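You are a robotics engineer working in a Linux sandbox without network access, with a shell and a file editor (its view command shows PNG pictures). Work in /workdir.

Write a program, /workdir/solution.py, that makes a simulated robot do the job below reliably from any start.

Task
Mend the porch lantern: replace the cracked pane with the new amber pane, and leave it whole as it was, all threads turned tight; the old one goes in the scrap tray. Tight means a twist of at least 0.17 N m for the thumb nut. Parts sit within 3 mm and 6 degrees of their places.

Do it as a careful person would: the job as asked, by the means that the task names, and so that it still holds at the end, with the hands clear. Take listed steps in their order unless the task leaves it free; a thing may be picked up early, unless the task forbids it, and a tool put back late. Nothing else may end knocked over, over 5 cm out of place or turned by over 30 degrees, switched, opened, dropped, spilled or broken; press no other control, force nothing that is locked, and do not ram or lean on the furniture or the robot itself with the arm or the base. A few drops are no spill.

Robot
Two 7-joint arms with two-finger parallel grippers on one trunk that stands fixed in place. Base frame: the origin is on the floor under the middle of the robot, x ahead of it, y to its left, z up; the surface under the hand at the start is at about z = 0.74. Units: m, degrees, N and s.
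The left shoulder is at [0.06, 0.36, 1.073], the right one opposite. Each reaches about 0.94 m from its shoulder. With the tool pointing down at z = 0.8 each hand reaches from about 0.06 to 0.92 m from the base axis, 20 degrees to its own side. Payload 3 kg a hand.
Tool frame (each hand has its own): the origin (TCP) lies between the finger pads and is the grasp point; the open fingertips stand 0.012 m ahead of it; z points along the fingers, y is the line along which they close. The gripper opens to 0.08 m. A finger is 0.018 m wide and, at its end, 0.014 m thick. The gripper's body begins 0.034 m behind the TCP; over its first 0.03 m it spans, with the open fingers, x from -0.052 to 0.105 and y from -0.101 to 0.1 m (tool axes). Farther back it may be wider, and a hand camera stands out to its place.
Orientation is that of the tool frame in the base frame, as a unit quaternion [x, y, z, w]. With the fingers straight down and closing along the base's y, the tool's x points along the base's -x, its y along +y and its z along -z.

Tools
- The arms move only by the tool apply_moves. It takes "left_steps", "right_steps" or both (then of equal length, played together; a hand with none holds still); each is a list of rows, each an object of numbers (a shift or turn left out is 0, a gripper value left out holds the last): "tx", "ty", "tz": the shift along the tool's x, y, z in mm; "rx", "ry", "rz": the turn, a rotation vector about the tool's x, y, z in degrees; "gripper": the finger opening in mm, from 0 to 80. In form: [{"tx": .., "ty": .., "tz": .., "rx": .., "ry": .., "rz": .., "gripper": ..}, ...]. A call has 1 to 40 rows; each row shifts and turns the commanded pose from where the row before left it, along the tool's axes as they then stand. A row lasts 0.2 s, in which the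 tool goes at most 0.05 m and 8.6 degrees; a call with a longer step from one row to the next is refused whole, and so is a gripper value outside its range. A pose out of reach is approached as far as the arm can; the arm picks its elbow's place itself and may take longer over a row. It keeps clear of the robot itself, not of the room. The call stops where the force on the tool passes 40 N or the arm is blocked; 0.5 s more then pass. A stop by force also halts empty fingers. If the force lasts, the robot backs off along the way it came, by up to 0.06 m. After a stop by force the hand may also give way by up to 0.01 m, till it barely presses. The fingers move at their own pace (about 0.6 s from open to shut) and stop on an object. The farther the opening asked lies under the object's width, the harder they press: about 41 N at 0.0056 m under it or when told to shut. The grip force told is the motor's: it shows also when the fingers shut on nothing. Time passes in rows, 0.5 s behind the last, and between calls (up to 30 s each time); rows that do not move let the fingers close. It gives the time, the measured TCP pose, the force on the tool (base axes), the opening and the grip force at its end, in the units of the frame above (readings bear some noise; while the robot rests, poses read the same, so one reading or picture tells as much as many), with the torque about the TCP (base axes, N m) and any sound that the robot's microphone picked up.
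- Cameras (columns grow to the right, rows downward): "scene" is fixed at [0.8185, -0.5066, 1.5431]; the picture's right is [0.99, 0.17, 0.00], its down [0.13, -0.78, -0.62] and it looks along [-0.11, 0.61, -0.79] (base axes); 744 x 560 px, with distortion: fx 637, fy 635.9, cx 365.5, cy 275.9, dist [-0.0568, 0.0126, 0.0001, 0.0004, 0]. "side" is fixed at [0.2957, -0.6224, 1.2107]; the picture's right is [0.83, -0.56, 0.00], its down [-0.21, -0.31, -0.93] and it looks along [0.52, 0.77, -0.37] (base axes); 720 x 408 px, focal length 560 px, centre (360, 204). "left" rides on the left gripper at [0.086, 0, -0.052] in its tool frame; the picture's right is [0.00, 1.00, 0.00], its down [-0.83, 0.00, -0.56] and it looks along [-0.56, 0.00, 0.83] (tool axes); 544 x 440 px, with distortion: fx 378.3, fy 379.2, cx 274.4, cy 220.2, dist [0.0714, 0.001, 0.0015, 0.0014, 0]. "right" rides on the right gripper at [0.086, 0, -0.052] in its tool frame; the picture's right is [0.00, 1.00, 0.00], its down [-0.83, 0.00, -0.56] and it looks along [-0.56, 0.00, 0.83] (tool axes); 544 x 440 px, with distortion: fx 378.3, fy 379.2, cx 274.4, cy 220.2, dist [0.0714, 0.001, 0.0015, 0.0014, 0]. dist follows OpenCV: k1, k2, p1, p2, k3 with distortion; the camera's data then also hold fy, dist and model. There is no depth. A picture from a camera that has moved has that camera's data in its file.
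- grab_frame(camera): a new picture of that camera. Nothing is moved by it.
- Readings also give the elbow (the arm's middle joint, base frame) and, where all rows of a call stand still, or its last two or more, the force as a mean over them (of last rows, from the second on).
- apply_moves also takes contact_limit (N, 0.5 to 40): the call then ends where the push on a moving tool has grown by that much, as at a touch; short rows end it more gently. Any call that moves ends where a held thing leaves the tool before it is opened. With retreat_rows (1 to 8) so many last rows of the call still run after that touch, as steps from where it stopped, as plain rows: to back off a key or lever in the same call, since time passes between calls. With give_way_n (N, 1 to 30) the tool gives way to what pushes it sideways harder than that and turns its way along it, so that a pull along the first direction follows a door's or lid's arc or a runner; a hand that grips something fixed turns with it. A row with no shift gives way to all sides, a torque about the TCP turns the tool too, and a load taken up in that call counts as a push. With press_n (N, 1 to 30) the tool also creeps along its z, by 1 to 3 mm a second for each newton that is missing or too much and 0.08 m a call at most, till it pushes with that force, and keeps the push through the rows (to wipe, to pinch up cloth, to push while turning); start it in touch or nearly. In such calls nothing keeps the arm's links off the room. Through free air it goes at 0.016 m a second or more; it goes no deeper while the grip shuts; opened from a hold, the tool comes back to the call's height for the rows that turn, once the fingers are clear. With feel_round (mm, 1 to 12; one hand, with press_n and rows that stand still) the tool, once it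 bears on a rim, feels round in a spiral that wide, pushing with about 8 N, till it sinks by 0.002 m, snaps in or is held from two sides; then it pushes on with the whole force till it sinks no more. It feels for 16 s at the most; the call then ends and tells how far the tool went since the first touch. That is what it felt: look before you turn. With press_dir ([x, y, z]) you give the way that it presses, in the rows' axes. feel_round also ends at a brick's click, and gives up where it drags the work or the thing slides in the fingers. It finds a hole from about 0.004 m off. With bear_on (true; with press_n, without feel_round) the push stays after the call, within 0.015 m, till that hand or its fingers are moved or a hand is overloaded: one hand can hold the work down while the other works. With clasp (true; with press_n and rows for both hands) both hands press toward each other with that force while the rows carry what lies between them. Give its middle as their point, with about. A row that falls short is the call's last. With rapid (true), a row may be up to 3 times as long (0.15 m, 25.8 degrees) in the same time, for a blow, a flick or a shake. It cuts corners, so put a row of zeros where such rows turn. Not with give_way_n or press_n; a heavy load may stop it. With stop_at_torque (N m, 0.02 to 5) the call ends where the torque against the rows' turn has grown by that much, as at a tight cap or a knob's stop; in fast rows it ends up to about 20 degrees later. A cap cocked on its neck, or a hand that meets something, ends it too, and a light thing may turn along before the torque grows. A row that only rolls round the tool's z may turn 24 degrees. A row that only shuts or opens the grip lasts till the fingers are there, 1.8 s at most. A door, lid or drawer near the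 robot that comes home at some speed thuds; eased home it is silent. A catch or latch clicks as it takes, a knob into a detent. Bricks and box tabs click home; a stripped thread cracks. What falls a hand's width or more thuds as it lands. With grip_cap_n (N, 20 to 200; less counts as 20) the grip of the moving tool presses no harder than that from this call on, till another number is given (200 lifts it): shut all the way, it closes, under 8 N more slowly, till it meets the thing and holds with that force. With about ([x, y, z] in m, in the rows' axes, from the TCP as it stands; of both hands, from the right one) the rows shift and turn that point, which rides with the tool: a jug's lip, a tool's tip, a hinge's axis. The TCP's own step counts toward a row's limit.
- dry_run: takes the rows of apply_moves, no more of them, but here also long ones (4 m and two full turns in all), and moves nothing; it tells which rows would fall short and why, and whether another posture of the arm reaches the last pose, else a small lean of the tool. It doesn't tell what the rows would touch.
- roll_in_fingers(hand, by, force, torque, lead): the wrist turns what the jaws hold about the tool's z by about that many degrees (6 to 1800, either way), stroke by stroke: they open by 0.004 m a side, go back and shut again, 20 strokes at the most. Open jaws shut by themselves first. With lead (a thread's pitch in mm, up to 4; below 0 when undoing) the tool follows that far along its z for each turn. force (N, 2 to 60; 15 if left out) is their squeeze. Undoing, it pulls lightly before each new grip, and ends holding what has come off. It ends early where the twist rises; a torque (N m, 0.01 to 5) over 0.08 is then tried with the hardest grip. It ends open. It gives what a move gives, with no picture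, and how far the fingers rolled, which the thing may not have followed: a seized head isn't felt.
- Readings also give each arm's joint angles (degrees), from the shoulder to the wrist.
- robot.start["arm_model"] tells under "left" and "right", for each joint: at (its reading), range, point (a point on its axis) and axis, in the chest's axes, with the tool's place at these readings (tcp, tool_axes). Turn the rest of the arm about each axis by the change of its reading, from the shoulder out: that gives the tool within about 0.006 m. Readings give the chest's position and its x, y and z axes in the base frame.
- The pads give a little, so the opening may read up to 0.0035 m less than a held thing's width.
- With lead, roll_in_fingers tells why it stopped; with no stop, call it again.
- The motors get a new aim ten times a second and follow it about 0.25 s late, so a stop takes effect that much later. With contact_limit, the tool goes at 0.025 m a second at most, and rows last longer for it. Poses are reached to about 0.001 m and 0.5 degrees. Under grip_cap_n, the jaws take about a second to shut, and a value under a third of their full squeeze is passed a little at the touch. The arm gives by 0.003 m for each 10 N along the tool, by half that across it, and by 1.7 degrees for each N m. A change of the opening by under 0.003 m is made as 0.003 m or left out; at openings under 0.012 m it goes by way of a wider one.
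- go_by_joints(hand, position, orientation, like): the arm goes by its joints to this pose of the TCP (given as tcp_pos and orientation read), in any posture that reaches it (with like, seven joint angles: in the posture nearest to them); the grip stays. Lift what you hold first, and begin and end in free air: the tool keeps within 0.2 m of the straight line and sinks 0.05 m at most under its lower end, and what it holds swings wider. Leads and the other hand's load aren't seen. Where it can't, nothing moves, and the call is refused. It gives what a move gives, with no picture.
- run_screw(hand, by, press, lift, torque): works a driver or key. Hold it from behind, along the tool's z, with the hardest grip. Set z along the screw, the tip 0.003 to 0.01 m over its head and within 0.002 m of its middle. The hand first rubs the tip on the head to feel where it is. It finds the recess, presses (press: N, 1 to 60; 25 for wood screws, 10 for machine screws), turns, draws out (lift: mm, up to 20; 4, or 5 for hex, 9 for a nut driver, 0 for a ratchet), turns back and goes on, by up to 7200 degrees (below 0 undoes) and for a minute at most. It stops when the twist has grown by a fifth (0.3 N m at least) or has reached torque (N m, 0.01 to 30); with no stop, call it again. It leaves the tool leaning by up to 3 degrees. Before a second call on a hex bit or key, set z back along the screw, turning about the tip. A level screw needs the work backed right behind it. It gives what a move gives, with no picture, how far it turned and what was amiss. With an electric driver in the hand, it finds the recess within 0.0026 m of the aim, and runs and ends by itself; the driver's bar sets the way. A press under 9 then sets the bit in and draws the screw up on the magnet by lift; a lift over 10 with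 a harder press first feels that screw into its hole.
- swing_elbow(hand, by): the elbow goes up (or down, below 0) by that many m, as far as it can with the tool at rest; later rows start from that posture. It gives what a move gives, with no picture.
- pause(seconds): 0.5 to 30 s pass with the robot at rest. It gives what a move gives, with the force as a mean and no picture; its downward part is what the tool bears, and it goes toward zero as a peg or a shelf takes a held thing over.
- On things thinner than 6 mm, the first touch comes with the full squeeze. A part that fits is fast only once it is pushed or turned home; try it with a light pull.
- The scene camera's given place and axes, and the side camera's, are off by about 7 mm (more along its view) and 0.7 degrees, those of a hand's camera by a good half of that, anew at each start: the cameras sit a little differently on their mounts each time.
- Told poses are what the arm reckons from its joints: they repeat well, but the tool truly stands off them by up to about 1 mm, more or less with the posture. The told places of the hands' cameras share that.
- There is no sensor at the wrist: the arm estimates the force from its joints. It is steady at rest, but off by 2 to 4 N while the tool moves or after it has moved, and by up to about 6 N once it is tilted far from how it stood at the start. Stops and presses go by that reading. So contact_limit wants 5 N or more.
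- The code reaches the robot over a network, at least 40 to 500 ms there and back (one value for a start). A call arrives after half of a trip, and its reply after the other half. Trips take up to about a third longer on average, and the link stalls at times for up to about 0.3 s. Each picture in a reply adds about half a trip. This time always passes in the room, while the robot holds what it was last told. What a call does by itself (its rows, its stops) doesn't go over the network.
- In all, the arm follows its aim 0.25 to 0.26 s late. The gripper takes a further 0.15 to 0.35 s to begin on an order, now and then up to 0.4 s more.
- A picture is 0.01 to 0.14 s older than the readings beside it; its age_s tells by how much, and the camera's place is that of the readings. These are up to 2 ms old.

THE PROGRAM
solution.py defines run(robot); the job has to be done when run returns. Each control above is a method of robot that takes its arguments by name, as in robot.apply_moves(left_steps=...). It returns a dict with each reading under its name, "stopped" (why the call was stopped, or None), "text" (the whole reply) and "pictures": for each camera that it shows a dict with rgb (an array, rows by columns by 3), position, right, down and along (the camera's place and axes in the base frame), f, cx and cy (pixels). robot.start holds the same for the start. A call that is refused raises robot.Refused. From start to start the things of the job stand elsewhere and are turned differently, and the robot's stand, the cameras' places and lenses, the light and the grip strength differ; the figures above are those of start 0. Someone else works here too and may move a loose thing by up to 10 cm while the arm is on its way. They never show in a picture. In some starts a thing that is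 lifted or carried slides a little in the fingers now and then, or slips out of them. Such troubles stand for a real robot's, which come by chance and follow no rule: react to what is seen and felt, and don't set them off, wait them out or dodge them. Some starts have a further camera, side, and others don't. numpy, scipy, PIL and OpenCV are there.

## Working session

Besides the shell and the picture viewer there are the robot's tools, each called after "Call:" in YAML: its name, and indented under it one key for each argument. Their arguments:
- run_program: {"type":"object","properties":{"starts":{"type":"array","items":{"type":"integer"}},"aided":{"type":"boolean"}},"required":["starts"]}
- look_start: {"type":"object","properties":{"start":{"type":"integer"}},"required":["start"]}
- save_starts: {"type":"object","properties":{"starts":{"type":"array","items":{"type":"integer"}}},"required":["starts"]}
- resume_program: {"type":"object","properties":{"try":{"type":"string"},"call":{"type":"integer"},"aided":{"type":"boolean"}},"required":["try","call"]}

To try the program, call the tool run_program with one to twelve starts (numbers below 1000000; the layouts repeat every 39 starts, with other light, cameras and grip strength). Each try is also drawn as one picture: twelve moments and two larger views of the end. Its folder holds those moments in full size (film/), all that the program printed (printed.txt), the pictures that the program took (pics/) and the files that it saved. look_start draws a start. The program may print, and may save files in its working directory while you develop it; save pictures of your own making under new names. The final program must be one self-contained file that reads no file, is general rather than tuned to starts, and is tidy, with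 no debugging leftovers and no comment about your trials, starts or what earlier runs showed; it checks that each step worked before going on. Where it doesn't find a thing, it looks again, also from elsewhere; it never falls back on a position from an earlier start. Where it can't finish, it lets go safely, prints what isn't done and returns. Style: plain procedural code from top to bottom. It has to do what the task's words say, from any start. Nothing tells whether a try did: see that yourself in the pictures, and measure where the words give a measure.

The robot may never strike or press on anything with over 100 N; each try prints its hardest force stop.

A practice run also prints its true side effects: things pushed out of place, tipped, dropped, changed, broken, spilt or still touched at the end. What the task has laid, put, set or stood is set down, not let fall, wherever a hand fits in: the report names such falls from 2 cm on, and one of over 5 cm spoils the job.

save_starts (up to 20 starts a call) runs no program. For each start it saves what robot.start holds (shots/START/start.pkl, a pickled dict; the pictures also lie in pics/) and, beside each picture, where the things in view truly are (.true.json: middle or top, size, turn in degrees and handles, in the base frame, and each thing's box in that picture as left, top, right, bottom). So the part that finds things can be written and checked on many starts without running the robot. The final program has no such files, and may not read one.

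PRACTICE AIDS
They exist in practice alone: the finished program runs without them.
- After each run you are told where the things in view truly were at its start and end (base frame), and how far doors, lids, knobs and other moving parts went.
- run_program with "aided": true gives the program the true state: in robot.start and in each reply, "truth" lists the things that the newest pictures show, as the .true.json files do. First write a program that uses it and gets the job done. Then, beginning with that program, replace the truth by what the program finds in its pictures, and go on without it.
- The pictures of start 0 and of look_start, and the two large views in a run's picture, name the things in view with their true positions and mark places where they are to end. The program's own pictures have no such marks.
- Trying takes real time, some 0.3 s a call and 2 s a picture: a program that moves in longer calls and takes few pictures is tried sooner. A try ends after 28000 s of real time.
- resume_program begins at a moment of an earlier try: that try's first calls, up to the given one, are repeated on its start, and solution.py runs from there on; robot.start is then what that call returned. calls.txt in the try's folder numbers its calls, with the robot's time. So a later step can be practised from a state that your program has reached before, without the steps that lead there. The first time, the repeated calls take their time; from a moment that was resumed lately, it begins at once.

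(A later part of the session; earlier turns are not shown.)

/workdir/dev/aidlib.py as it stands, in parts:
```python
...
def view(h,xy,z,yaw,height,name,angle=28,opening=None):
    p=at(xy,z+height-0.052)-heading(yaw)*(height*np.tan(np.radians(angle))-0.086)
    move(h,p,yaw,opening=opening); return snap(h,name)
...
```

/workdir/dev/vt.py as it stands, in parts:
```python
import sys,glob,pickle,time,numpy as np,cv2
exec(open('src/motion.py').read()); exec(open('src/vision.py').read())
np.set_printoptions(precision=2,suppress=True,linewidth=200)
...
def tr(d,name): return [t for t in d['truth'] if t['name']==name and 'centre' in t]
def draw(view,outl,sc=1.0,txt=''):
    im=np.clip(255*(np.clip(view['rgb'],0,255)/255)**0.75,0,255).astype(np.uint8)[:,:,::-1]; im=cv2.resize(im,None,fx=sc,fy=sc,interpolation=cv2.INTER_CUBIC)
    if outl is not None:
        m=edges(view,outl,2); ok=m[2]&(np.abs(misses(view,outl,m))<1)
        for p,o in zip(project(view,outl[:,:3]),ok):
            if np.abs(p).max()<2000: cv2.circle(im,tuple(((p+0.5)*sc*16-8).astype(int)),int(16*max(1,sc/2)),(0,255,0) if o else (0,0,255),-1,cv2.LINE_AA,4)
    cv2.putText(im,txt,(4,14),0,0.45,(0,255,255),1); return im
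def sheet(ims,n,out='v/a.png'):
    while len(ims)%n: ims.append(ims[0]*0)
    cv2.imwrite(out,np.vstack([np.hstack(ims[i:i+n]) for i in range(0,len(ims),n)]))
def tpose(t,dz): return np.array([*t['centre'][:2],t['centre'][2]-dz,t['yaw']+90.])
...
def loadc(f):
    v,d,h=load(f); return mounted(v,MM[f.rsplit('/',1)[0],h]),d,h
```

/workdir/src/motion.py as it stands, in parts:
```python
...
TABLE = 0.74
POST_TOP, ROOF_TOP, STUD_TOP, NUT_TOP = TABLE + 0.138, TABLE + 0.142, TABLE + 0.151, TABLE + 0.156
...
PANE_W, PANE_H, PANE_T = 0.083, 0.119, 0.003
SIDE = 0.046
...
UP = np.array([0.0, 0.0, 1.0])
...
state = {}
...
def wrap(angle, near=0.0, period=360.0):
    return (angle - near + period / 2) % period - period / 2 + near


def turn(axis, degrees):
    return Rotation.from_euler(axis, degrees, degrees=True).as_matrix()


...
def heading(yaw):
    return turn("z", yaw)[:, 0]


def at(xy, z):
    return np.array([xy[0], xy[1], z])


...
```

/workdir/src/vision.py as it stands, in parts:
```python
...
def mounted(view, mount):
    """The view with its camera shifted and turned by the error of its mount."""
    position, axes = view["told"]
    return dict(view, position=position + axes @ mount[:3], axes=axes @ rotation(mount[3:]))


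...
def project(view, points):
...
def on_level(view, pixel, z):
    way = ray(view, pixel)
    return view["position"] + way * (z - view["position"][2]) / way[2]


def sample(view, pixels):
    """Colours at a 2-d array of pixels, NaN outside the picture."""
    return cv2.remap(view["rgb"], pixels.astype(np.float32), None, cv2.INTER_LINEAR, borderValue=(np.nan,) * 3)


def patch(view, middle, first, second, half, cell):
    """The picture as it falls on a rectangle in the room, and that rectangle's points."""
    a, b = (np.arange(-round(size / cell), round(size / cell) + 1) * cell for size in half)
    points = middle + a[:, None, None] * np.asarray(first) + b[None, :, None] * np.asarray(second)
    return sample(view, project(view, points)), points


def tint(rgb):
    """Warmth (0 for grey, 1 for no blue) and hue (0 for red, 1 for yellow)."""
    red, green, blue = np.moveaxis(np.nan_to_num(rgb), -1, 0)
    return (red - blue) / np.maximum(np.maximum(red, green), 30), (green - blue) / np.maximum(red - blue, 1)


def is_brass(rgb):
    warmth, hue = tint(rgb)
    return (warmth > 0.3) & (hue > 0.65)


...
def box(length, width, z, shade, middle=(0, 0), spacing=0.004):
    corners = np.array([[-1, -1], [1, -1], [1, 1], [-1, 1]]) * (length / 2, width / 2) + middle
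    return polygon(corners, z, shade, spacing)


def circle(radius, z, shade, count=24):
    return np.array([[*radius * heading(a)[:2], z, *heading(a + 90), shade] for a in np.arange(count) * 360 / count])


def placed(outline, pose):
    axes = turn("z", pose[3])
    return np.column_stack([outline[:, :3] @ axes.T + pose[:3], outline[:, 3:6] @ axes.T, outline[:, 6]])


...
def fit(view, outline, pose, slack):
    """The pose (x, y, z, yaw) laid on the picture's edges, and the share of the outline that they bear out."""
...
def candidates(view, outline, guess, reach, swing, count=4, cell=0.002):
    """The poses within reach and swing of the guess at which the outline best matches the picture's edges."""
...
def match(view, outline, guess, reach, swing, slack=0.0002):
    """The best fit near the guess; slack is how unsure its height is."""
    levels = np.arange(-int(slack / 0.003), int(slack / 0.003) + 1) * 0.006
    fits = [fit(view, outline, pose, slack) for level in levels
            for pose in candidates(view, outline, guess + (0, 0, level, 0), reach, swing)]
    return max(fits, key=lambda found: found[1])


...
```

View /workdir/v/a.png

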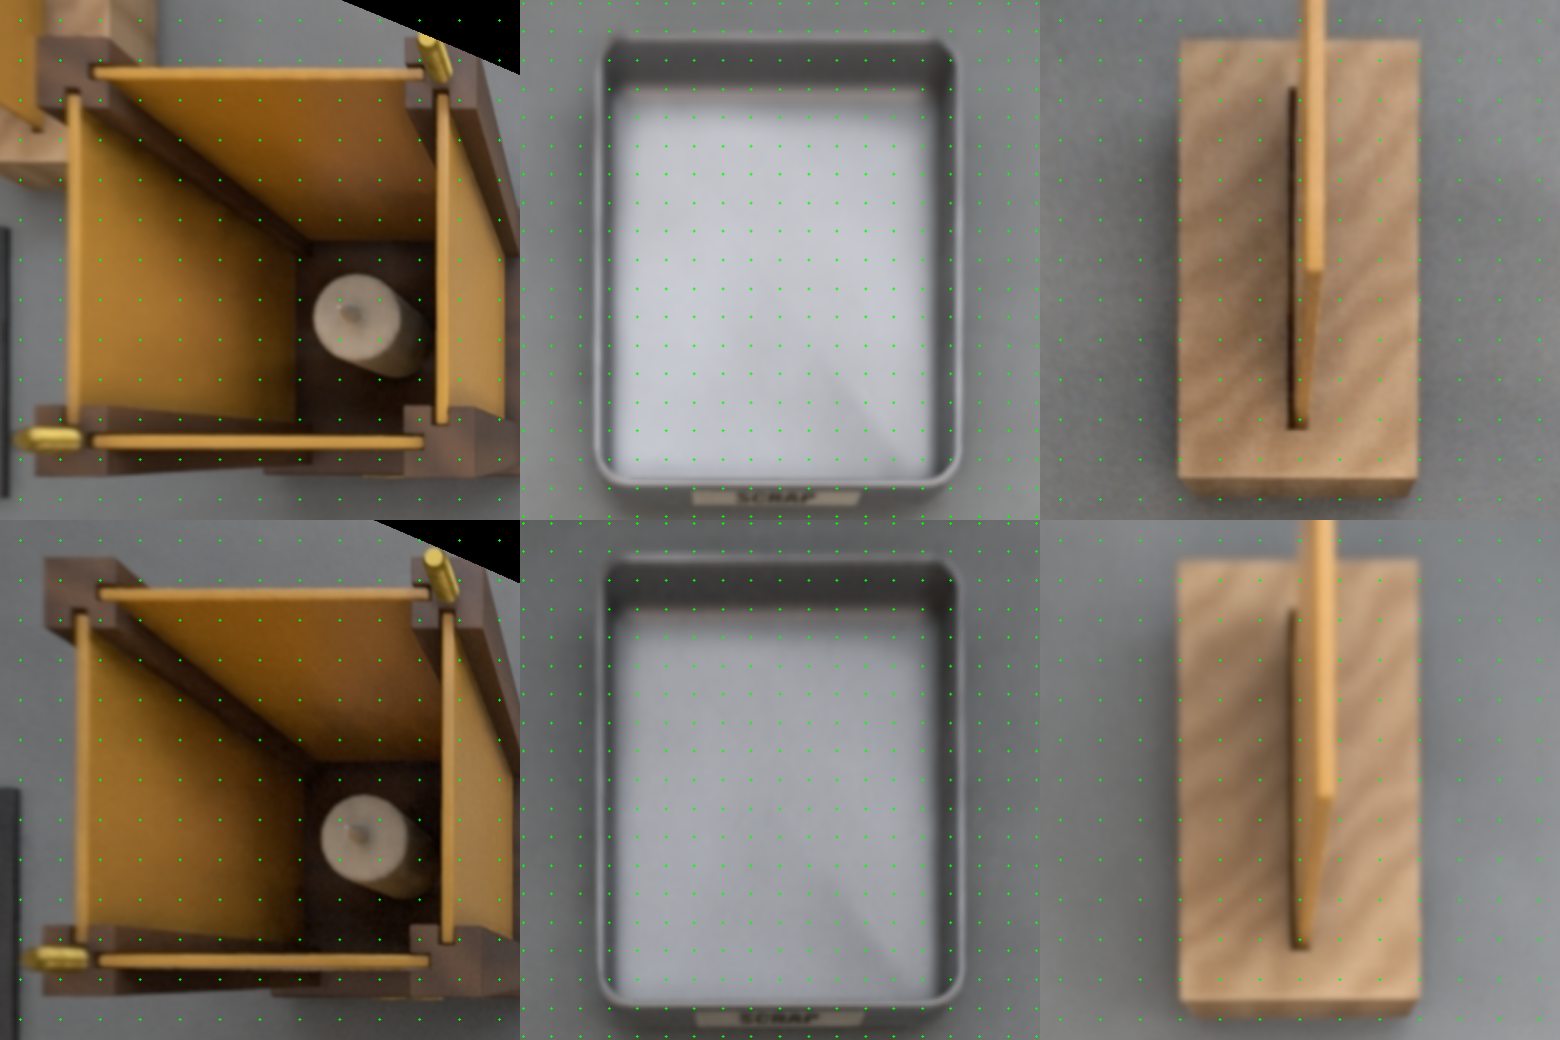

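```bash
cd /workdir && cat > src/things.py <<'E'


# The things of the job, as the cameras see them

STUDS = np.array([[-SIDE, SIDE], [SIDE, -SIDE]])
ROOF = np.vstack([box(0.1286, 0.1286, 0.003, 0), circle(0.036, 0.004, 0, 32), circle(0.017, 0.047, 0)])
NUT = np.vstack([circle(0.01185, 0, 1, 36), circle(0.0034, 0, -1, 12)])
SHUT_ROOF = np.vstack([ROOF] + [placed(circle(0.01185, 0.018, 1), at(stud, 0, 0)) for stud in STUDS])
PANE_TOP = box(PANE_W, PANE_T, 0, 1, spacing=0.003)
WALL = np.vstack([box(PANE_W, PANE_T, -0.001, 1, (0, SIDE), 0.006), box(0.018, 0.018, 0, 0, (SIDE, SIDE), 0.002)])
FRAME = np.vstack([placed(WALL, at((0, 0), 0, yaw)) for yaw in (0, 90, 180, 270)])
TRAY = np.vstack([box(0.154, 0.124, 0.025, -1), box(0.148, 0.119, 0.004, 1)])
STAND = box(0.11, 0.06, 0.03, 0, spacing=0.003)


def ring(view, middle, radius):
    points = middle + radius * np.array([[heading(angle) for angle in range(0, 360, 15)]])
    colours = sample(view, project(view, points))[0]
    return colours[np.isfinite(colours[:, 0])]


def see_roof(view, guess, reach, slack=0.0002):
    """The roof's pose, turned so that its holes lie at STUDS and as near to the guess as that allows."""
    pose, share = match(view, ROOF, guess, reach, 45, slack)
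    plate = ring(view, pose[:3] + 0.004 * UP, 0.044)
    if share < 0.6 or not len(plate) or np.median(tint(plate)[0]) > 0.2:
        return None
    marks = []
    for yaw in (pose[3], pose[3] + 90):
        contrasts = [0.0]
        for hole in STUDS:
            middle = pose[:3] + turn("z", yaw) @ at(hole, 0.004)
            spot, around = ring(view, middle, 0.0028), ring(view, middle, 0.014)
            if len(spot) and len(around):
                contrasts.append(np.abs(spot - np.median(around, axis=0)).mean())
        marks.append(max(contrasts))
    state["dbg"] = share, marks
    return at(pose, pose[2], wrap(pose[3] + 90 * np.argmax(marks), guess[3], 180))


def see_frame(view, guess, reach):
    pose, share = match(view, FRAME, guess, reach, 44)
    state["dbg"] = share
    return pose if share > 0.5 else None


def see_tray(view, guess, reach):
    pose, share = match(view, TRAY, guess, reach, 90)
    floor = ring(view, pose[:3], 0.056)
    state["dbg"] = share
    return pose if share > 0.4 and len(floor) and np.median(tint(floor)[0]) < 0.15 else None


def see_new_pane(view, guess, reach):
    """The pose of the top edge of the pane in its stand, and the pane's lean."""
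    for stand in candidates(view, STAND, at(guess, TABLE, guess[3]), reach, 90):
        stand, share = fit(view, STAND, stand, 0.0002)
        top, top_share = match(view, PANE_TOP, at(stand, TABLE + 0.127, stand[3]), 0.007, 2)
        strip = patch(view, top[:3], heading(top[3]), UP, (0.035, 0), 0.002)[0]
        state["dbg"] = share, top_share, np.median(tint(strip)[0])
        if share > 0.6 and top_share > 0.5 and np.median(tint(strip)[0]) > 0.4:
            return np.append(top, np.degrees((top - stand)[:3] @ heading(top[3] + 90) / PANE_H))
    return None


def see_nut(view, guess):
    """The middle of a nut's top."""
    pose, share = match(view, NUT, at(guess, guess[2], 0), 0.008, 0)
    face = ring(view, pose[:3], 0.008)
    state["dbg"] = share, is_brass(face).mean()
    return pose[:3] if share > 0.55 and is_brass(face).sum() > 16 else None


def brass_blobs(view, z):
    """Middle and face-on area of each brass patch, were it at that height."""
    mask = cv2.morphologyEx(is_brass(view["rgb"]).astype(np.uint8), cv2.MORPH_OPEN, np.ones((3, 3)))
    blobs = []
    for outline in cv2.findContours(mask, cv2.RETR_EXTERNAL, cv2.CHAIN_APPROX_NONE)[0]:
        moments = cv2.moments(cv2.convexHull(outline))
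        if moments["m00"] > 15 and 0 < outline.min() and (outline.max(axis=0) < np.flip(mask.shape) - 1).all():
            middle = on_level(view, (moments["m10"] / moments["m00"], moments["m01"] / moments["m00"]), z)
            way = middle - view["position"]
            depth = way @ view["axes"][:, 2]
            blobs.append((middle, (moments["m00"] + len(outline) / 2) * depth ** 3 / np.linalg.norm(way) / view["lens"][0, 0] ** 2))
    return blobs


def see_stud(view, guess):
    """The top of a bare stud that stands out of the roof."""
    for middle, area in brass_blobs(view, (ROOF_TOP + STUD_TOP) / 2):
        if np.linalg.norm(middle[:2] - guess[:2]) < 0.005 and 25e-6 < area < 110e-6:
            state["dbg"] = area*1e6
            return at(middle, STUD_TOP)
    return None
E
python - <<'E'
s=open('/workdir/src/motion.py').read()
s=s.replace('''def at(xy, z):
    return np.array([xy[0], xy[1], z])''','''def at(xy, *rest):
    return np.array([xy[0], xy[1], *rest], float)''')
open('/workdir/src/motion.py','w').write(s)
E
sed -i "s#exec(open('src/vision.py').read())#exec(open('src/vision.py').read()); exec(open('src/things.py').read())#" dev/vt.py
cat > /tmp/t6.py <<'E'
exec(open('dev/vt.py').read())
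rng=np.random.default_rng(0); R={}
def rec(k,f,p,T,per=180):
    e=None if p is None else np.append((p[:2]-T[:2])*1000,wrap(p[3]-T[3],0,per) if len(p)>3 else 0)
    R.setdefault(k,[]).append((f[9:],e,state.get('dbg'),p))
for f in sorted(glob.glob('runs/015_start*/*.pkl')):
    n=f.split('/')[-1][4:-4]
    if n.startswith('n_') or n=='mend' or ('start4/' in f and int(f.split('/')[-1][:3])>31): continue
    v,d,h=loadc(f); roof=tr(d,'lantern roof'); fr=tr(d,'lantern frame'); j=lambda r,a:np.array([*rng.uniform(-r,r,2),0,rng.uniform(-a,a)])
    if n in('find_lantern','roof_on') and roof and (roof[0]['centre'][2]>0.9 and n=='find_lantern' or roof[0]['centre'][2]<0.77 and n=='roof_on'):
        T=tpose(roof[0],0.027); rec('roof '+n,f,see_roof(v,T+j(0.02,60),0.03),T)
        if n=='find_lantern': rec('neg frame',f,see_frame(v,T,0.01),T)
    elif n in('find_lantern','scrap_pane','glaze') and fr and np.linalg.norm(np.array(fr[0]['centre'][:2])-d[h+'_tcp_pos'][:2])<0.08:
        T=tpose(fr[0],-0.063); rec('frame '+n,f,see_frame(v,T+j(0.02,20),0.03),T)
        if n=='find_lantern': rec('neg roof',f,see_roof(v,T,0.01),T)
    if n in('find_tray','scrap_pane') and tr(d,'scrap tray') and d['right_tcp_pos'][0]>tr(d,'scrap tray')[0]['centre'][0]-0.13 and abs(d['right_tcp_pos'][1]-tr(d,'scrap tray')[0]['centre'][1])<0.05:
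        T=tpose(tr(d,'scrap tray')[0],0.012); rec('tray '+n,f,see_tray(v,T+j(0.1,60),0.12),T)
    if n=='take_new_pane':
        t=[t for t in tr(d,'amber pane') if t['centre'][2]<0.81][0]; T=tpose(t,-0.06)-[0,0,0,90]; T[:3]-=0.0031*heading(T[3]+90)
        rec('pane',f,see_new_pane(v,T+j(0.1,60),0.13),T)
    if n=='unscrew':
        tcp=np.array(d['left_tcp_pos']); t=min(tr(d,'thumb nut'),key=lambda t:np.linalg.norm(t['centre']-tcp)); T=tpose(t,-0.007); rec('nut',f,see_nut(v,T+j(0.004,0)),T)
    if n=='screw_on' and roof and roof[0]['centre'][2]>0.9:
        T=tpose(roof[0],0.027); S=min((T[:3]+turn('z',T[3])@at(s,0) for s in STUDS),key=lambda s:np.linalg.norm(s-d['left_tcp_pos'])); rec('stud',f,see_stud(v,S),S)
for k,a in R.items():
    E=np.array([x[1] for x in a if x[1] is not None]); print('==',k,len(a),'found',len(E))
    if len(E): print('  mean',E.mean(0),'sd',E.std(0),'max',np.abs(E).max(0))
    if k.startswith('roof'): print('  share',np.percentile([x[2][0] for x in a if x[1] is not None],[0,10,50]),'marks',np.percentile([max(x[2][1])/min(x[2][1]) for x in a if x[1] is not None],[0,10,50]))
    elif k!='neg roof': print('  dbg',np.percentile([x[2] for x in a],[0,10,50,100],axis=0).T.round(2).tolist())
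    if k=='pane': print('  lean',np.array([x[3][4] for x in a if x[3] is not None]))
    for x in a:
        if not k.startswith('neg') and (x[1] is None or np.abs(x[1]).max()>2.5): print('   BAD',x[:3])
E
time python /tmp/t6.py 2>&1 | cut -c1-220
```

```text
<string>:70: RuntimeWarning: Mean of empty slice.
numpy/_core/_methods.py:144: RuntimeWarning: invalid value encountered in scalar divide
  ret = ret.dtype.type(ret / rcount)
== roof find_lantern 69 found 68
  mean [ 0.06 -0.03 -0.  ] sd [0.66 0.67 0.35] max [1.42 1.81 0.68]
  share [0.66 0.86 0.9 ] marks [11.79 20.78 37.17]
   BAD ('start4/029_find_lantern.pkl', None, (np.float64(1.0), np.float64(0.375)))
== neg frame 69 found 0
  dbg [0.14, 0.16, 0.19, 0.24]
== nut 16 found 1
  mean [-0.04 -0.95  0.  ] sd [0. 0. 0.] max [0.04 0.95 0.  ]
  dbg [[0.0, 0.81, 0.93, 1.0], [nan, nan, nan, nan]]
   BAD ('start10/016_unscrew.pkl', None, (np.float64(1.0), np.float64(0.041666666666666664)))
   BAD ('start10/030_unscrew.pkl', None, (np.float64(0.8125), np.float64(0.5)))
   BAD ('start11/016_unscrew.pkl', None, (np.float64(1.0), np.float64(0.16666666666666666)))
   BAD ('start11/030_unscrew.pkl', None, (np.float64(0.8333333333333334), np.float64(0.4583333333333333)))
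   BAD ('start2/018_unscrew.pkl', None, (np.float64(1.0), np.float64(0.5833333333333334)))
   BAD ('start2/032_unscrew.pkl', None, (np.float64(0.8541666666666666), np.float64(0.5)))
   BAD ('start4/016_unscrew.pkl', None, (np.float64(1.0), np.float64(0.375)))
   BAD ('start4/031_unscrew.pkl', None, (np.float64(0.0), np.float64(nan)))
   BAD ('start5/016_unscrew.pkl', None, (np.float64(1.0), np.float64(0.0)))
   BAD ('start5/030_unscrew.pkl', None, (np.float64(0.8125), np.float64(0.5833333333333334)))
   BAD ('start7/016_unscrew.pkl', None, (np.float64(1.0), np.float64(0.2916666666666667)))
   BAD ('start7/030_unscrew.pkl', None, (np.float64(0.8125), np.float64(0.5416666666666666)))
   BAD ('start8/016_unscrew.pkl', None, (np.float64(1.0), np.float64(0.5833333333333334)))
   BAD ('start9/016_unscrew.pkl', None, (np.float64(1.0), np.float64(0.041666666666666664)))
   BAD ('start9/030_unscrew.pkl', None, (np.float64(0.8125), np.float64(0.4166666666666667)))
== tray find_tray 7 found 7
  mean [ 0.64  0.04 -0.04] sd [2.97 0.91 0.18] max [6.43 1.31 0.26]
  dbg [0.65, 0.66, 0.69, 0.74]
   BAD ('start11/046_find_tray.pkl', array([-6.43, -1.31, -0.09]), np.float64(0.7132352941176471))
== frame find_lantern 13 found 13
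  mean [0.02 0.19 0.01] sd [0.71 0.87 0.29] max [1.45 1.63 0.54]
  dbg [0.78, 0.81, 0.85, 0.94]
== neg roof 13 found 0
== frame scrap_pane 7 found 6
  mean [ 0.35 -0.16  0.05] sd [0.75 0.94 0.31] max [1.27 1.85 0.5 ]
  dbg [0.16, 0.51, 0.79, 0.86]
   BAD ('start11/048_scrap_pane.pkl', None, np.float64(0.1553030303030303))
== tray scrap_pane 14 found 14
  mean [ 0.08 -0.7  -0.16] sd [1.01 1.73 0.26] max [2.39 5.83 0.63]
  dbg [0.5, 0.52, 0.58, 0.67]
   BAD ('start5/054_scrap_pane.pkl', array([ 0.41, -5.83,  0.04]), np.float64(0.6349206349206349))
== pane 14 found 13
  mean [-0.79 -0.51  0.33] sd [3.91 0.9  0.41] max [10.66  2.97  0.97]
  dbg [[0.39, 0.9, 0.99, 1.0], [0.5, 0.64, 0.84, 1.0], [0.1, 0.46, 0.51, 0.58]]
  lean [-3.12 -3.16 -2.95 -2.99 -3.04 -2.94 -3.13 -3.21 -2.95 -2.97 -2.95 -3.04 -3.18]
   BAD ('start2/061_take_new_pane.pkl', array([-4.91, -0.1 , -0.27]), (np.float64(1.0), np.float64(0.6206896551724138), np.float32(0.5502965)))
   BAD ('start5/059_take_new_pane.pkl', array([-10.66,   0.83,   0.65]), (np.float64(0.9385964912280702), np.float64(0.8620689655172413), np.float32(0.46057287)))
   BAD ('start8/059_take_new_pane.pkl', array([ 8.09, -2.97,  0.44]), (np.float64(0.9912280701754386), np.float64(0.6724137931034483), np.float32(0.47734976)))
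   BAD ('start9/058_take_new_pane.pkl', None, (np.float64(0.39473684210526316), np.float64(0.5), np.float32(0.1003737)))
== frame glaze 16 found 12
  mean [-0.08  0.15  0.06] sd [0.56 0.92 0.29] max [0.94 2.09 0.5 ]
  dbg [0.14, 0.17, 0.71, 0.83]
   BAD ('start11/064_glaze.pkl', None, np.float64(0.14015151515151514))
   BAD ('start11/065_glaze.pkl', None, np.float64(0.22348484848484848))
   BAD ('start11/071_glaze.pkl', None, np.float64(0.18085106382978725))
   BAD ('start11/072_glaze.pkl', None, np.float64(0.15151515151515152))
== roof roof_on 7 found 6
  mean [-0.41  0.11  0.03] sd [0.56 0.47 0.32] max [1.18 1.06 0.5 ]
  share [0.78 0.79 0.86] marks [24.9  25.49 28.13]
   BAD ('start5/071_roof_on.pkl', None, (np.float64(0.875), [np.float32(0.9792343), np.float32(44.94146)]))
== stud 11 found 10
  mean [ 0.06 -0.19  0.  ] sd [0.69 0.6  0.  ] max [1.58 1.27 0.  ]
  dbg [0.23, 34.41, 51.35, 60.54]
   BAD ('start2/096_screw_on.pkl', None, np.float64(0.22727272727272727))
real	1m12.810s
user	1m12.389s
sys	0m0.660s
```

```bash
cd /workdir && python - <<'E'
s=open('src/things.py').read()
s=s.replace("PANE_TOP = box(PANE_W, PANE_T, 0, 1, spacing=0.003)","PANE_TOP = np.vstack([box(PANE_W, PANE_T, 0, 1)] + [box(PANE_W, PANE_T, 0, 1, spacing=1)[1::2]] * 3)")
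s=s.replace("top, top_share = match(view, PANE_TOP, at(stand, TABLE + 0.127, stand[3]), 0.007, 2)","""tops = [at(stand[:3] + lean * heading(stand[3] + 90), TABLE + 0.127, stand[3]) for lean in (-0.006, 0, 0.006)]
        top, top_share = max((fit(view, PANE_TOP, top, 0.0002) for top in tops), key=lambda found: found[1])""")
s=s.replace("TRAY = np.vstack([box(0.154, 0.124, 0.025, -1), box(0.148, 0.119, 0.004, 1)])","TRAY = np.vstack([box(0.154, 0.123, 0.025, -1), box(0.16, 0.13, 0.025, 1), box(0.15, 0.119, 0.004, 1)])")
open('src/things.py','w').write(s)
E
cat > /tmp/t7.py <<'E'
exec(open('dev/vt.py').read())
S={};ims=[]
for f in sorted(glob.glob('runs/015_start*/*.pkl')):
    if '_n_' in f: continue
    v,d,h=loadc(f)
    for t in tr(d,'thumb nut'):
        p=np.array(t['centre'])
        if t['tilt']<5 and (p[2]<0.75 and ('fetch' in f or 'glaze' in f or 'scrap' in f) or 0.885<p[2]<0.89):
            c=ring(v,p+0.007*UP,0.008)
            if len(c)==24: w,hh=tint(c); S.setdefault('nut table' if p[2]<0.8 else 'nut roof',[]).append([np.median(w),np.median(hh),np.median(c.max(1))])
    if 'find_lantern' in f or 'scrap_pane' in f or 'take_new' in f:
        w,hh=tint(v['rgb']); m=cv2.erode((w>0.55).astype(np.uint8),np.ones((9,9)))>0
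        if m.sum()>8000: S.setdefault('amber',[]).append(np.percentile(hh[m],[2,50,90]))
for k,a in S.items(): print(k,len(a)); print(np.percentile(a,[0,1,10,50,90,100],axis=0).T)
for f in ['start11/046_find_tray','start5/054_scrap_pane','start2/048_find_tray','start9/046_find_tray']:
    v,d,h=loadc('runs/015_'+f+'.pkl'); T=tpose(tr(d,'scrap tray')[0],0.012); p=see_tray(v,T,0.02); print((p-T)*[1000,1000,1000,1],state['dbg'])
    c=project(v,T[:3]).astype(int); im=draw(v,placed(TRAY,p),2.4); im=cv2.getRectSubPix(im,(520,500),(float(c[0]*2.4),float(max(c[1],100)*2.4))); ims.append(im)
for f in ['start9/058_take_new_pane','start5/059_take_new_pane']:
    v,d,h=loadc('runs/015_'+f+'.pkl'); T=tpose(tr(d,'pane stand')[0],0.015)-[0,0,0,90]; p=see_new_pane(v,T,0.02); print(p,T,state['dbg'])
    im=draw(v,np.vstack([placed(STAND,T)]+([placed(PANE_TOP,p)] if p is not None else [])),1.52); ims.append(im[:500,160:680])
sheet(ims,3)
E
python /tmp/t7.py
```

```text
nut roof 266
[[  0.4    0.42   0.5    0.74   0.79   0.82]
 [  0.62   0.62   0.64   0.69   0.87   0.99]
 [ 76.22  91.79 112.74 179.9  255.9  264.37]]
amber 28
[[0.35 0.35 0.36 0.38 0.48 0.51]
 [0.45 0.45 0.46 0.49 0.56 0.56]
 [0.52 0.52 0.52 0.54 0.67 0.7 ]]
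nut table 117
[[  0.49   0.5    0.59   0.69   0.76   0.8 ]
 [  0.62   0.62   0.64   0.7    0.8    0.91]
 [104.99 106.47 136.76 186.29 259.9  266.43]]
[-0.78 -1.03 -0.01 -0.23] 0.6913875598086124
[ 0.27 -0.67 -0.03 -0.  ] 0.597972972972973
[ 0.52  0.93 -0.05 -0.35] 0.6722488038277512
[ 0.58  0.21 -0.02 -0.02] 0.7272727272727273
[ 0.73  0.18  0.87 26.46 -3.12] [ 0.72  0.18  0.74 26.  ] (np.float64(0.7456140350877193), np.float64(1.0), np.float32(0.45418045))
[ 0.75  0.15  0.87  2.58 -3.14] [0.76 0.16 0.74 2.  ] (np.float64(0.9385964912280702), np.float64(0.76), np.float32(0.45702407))
```

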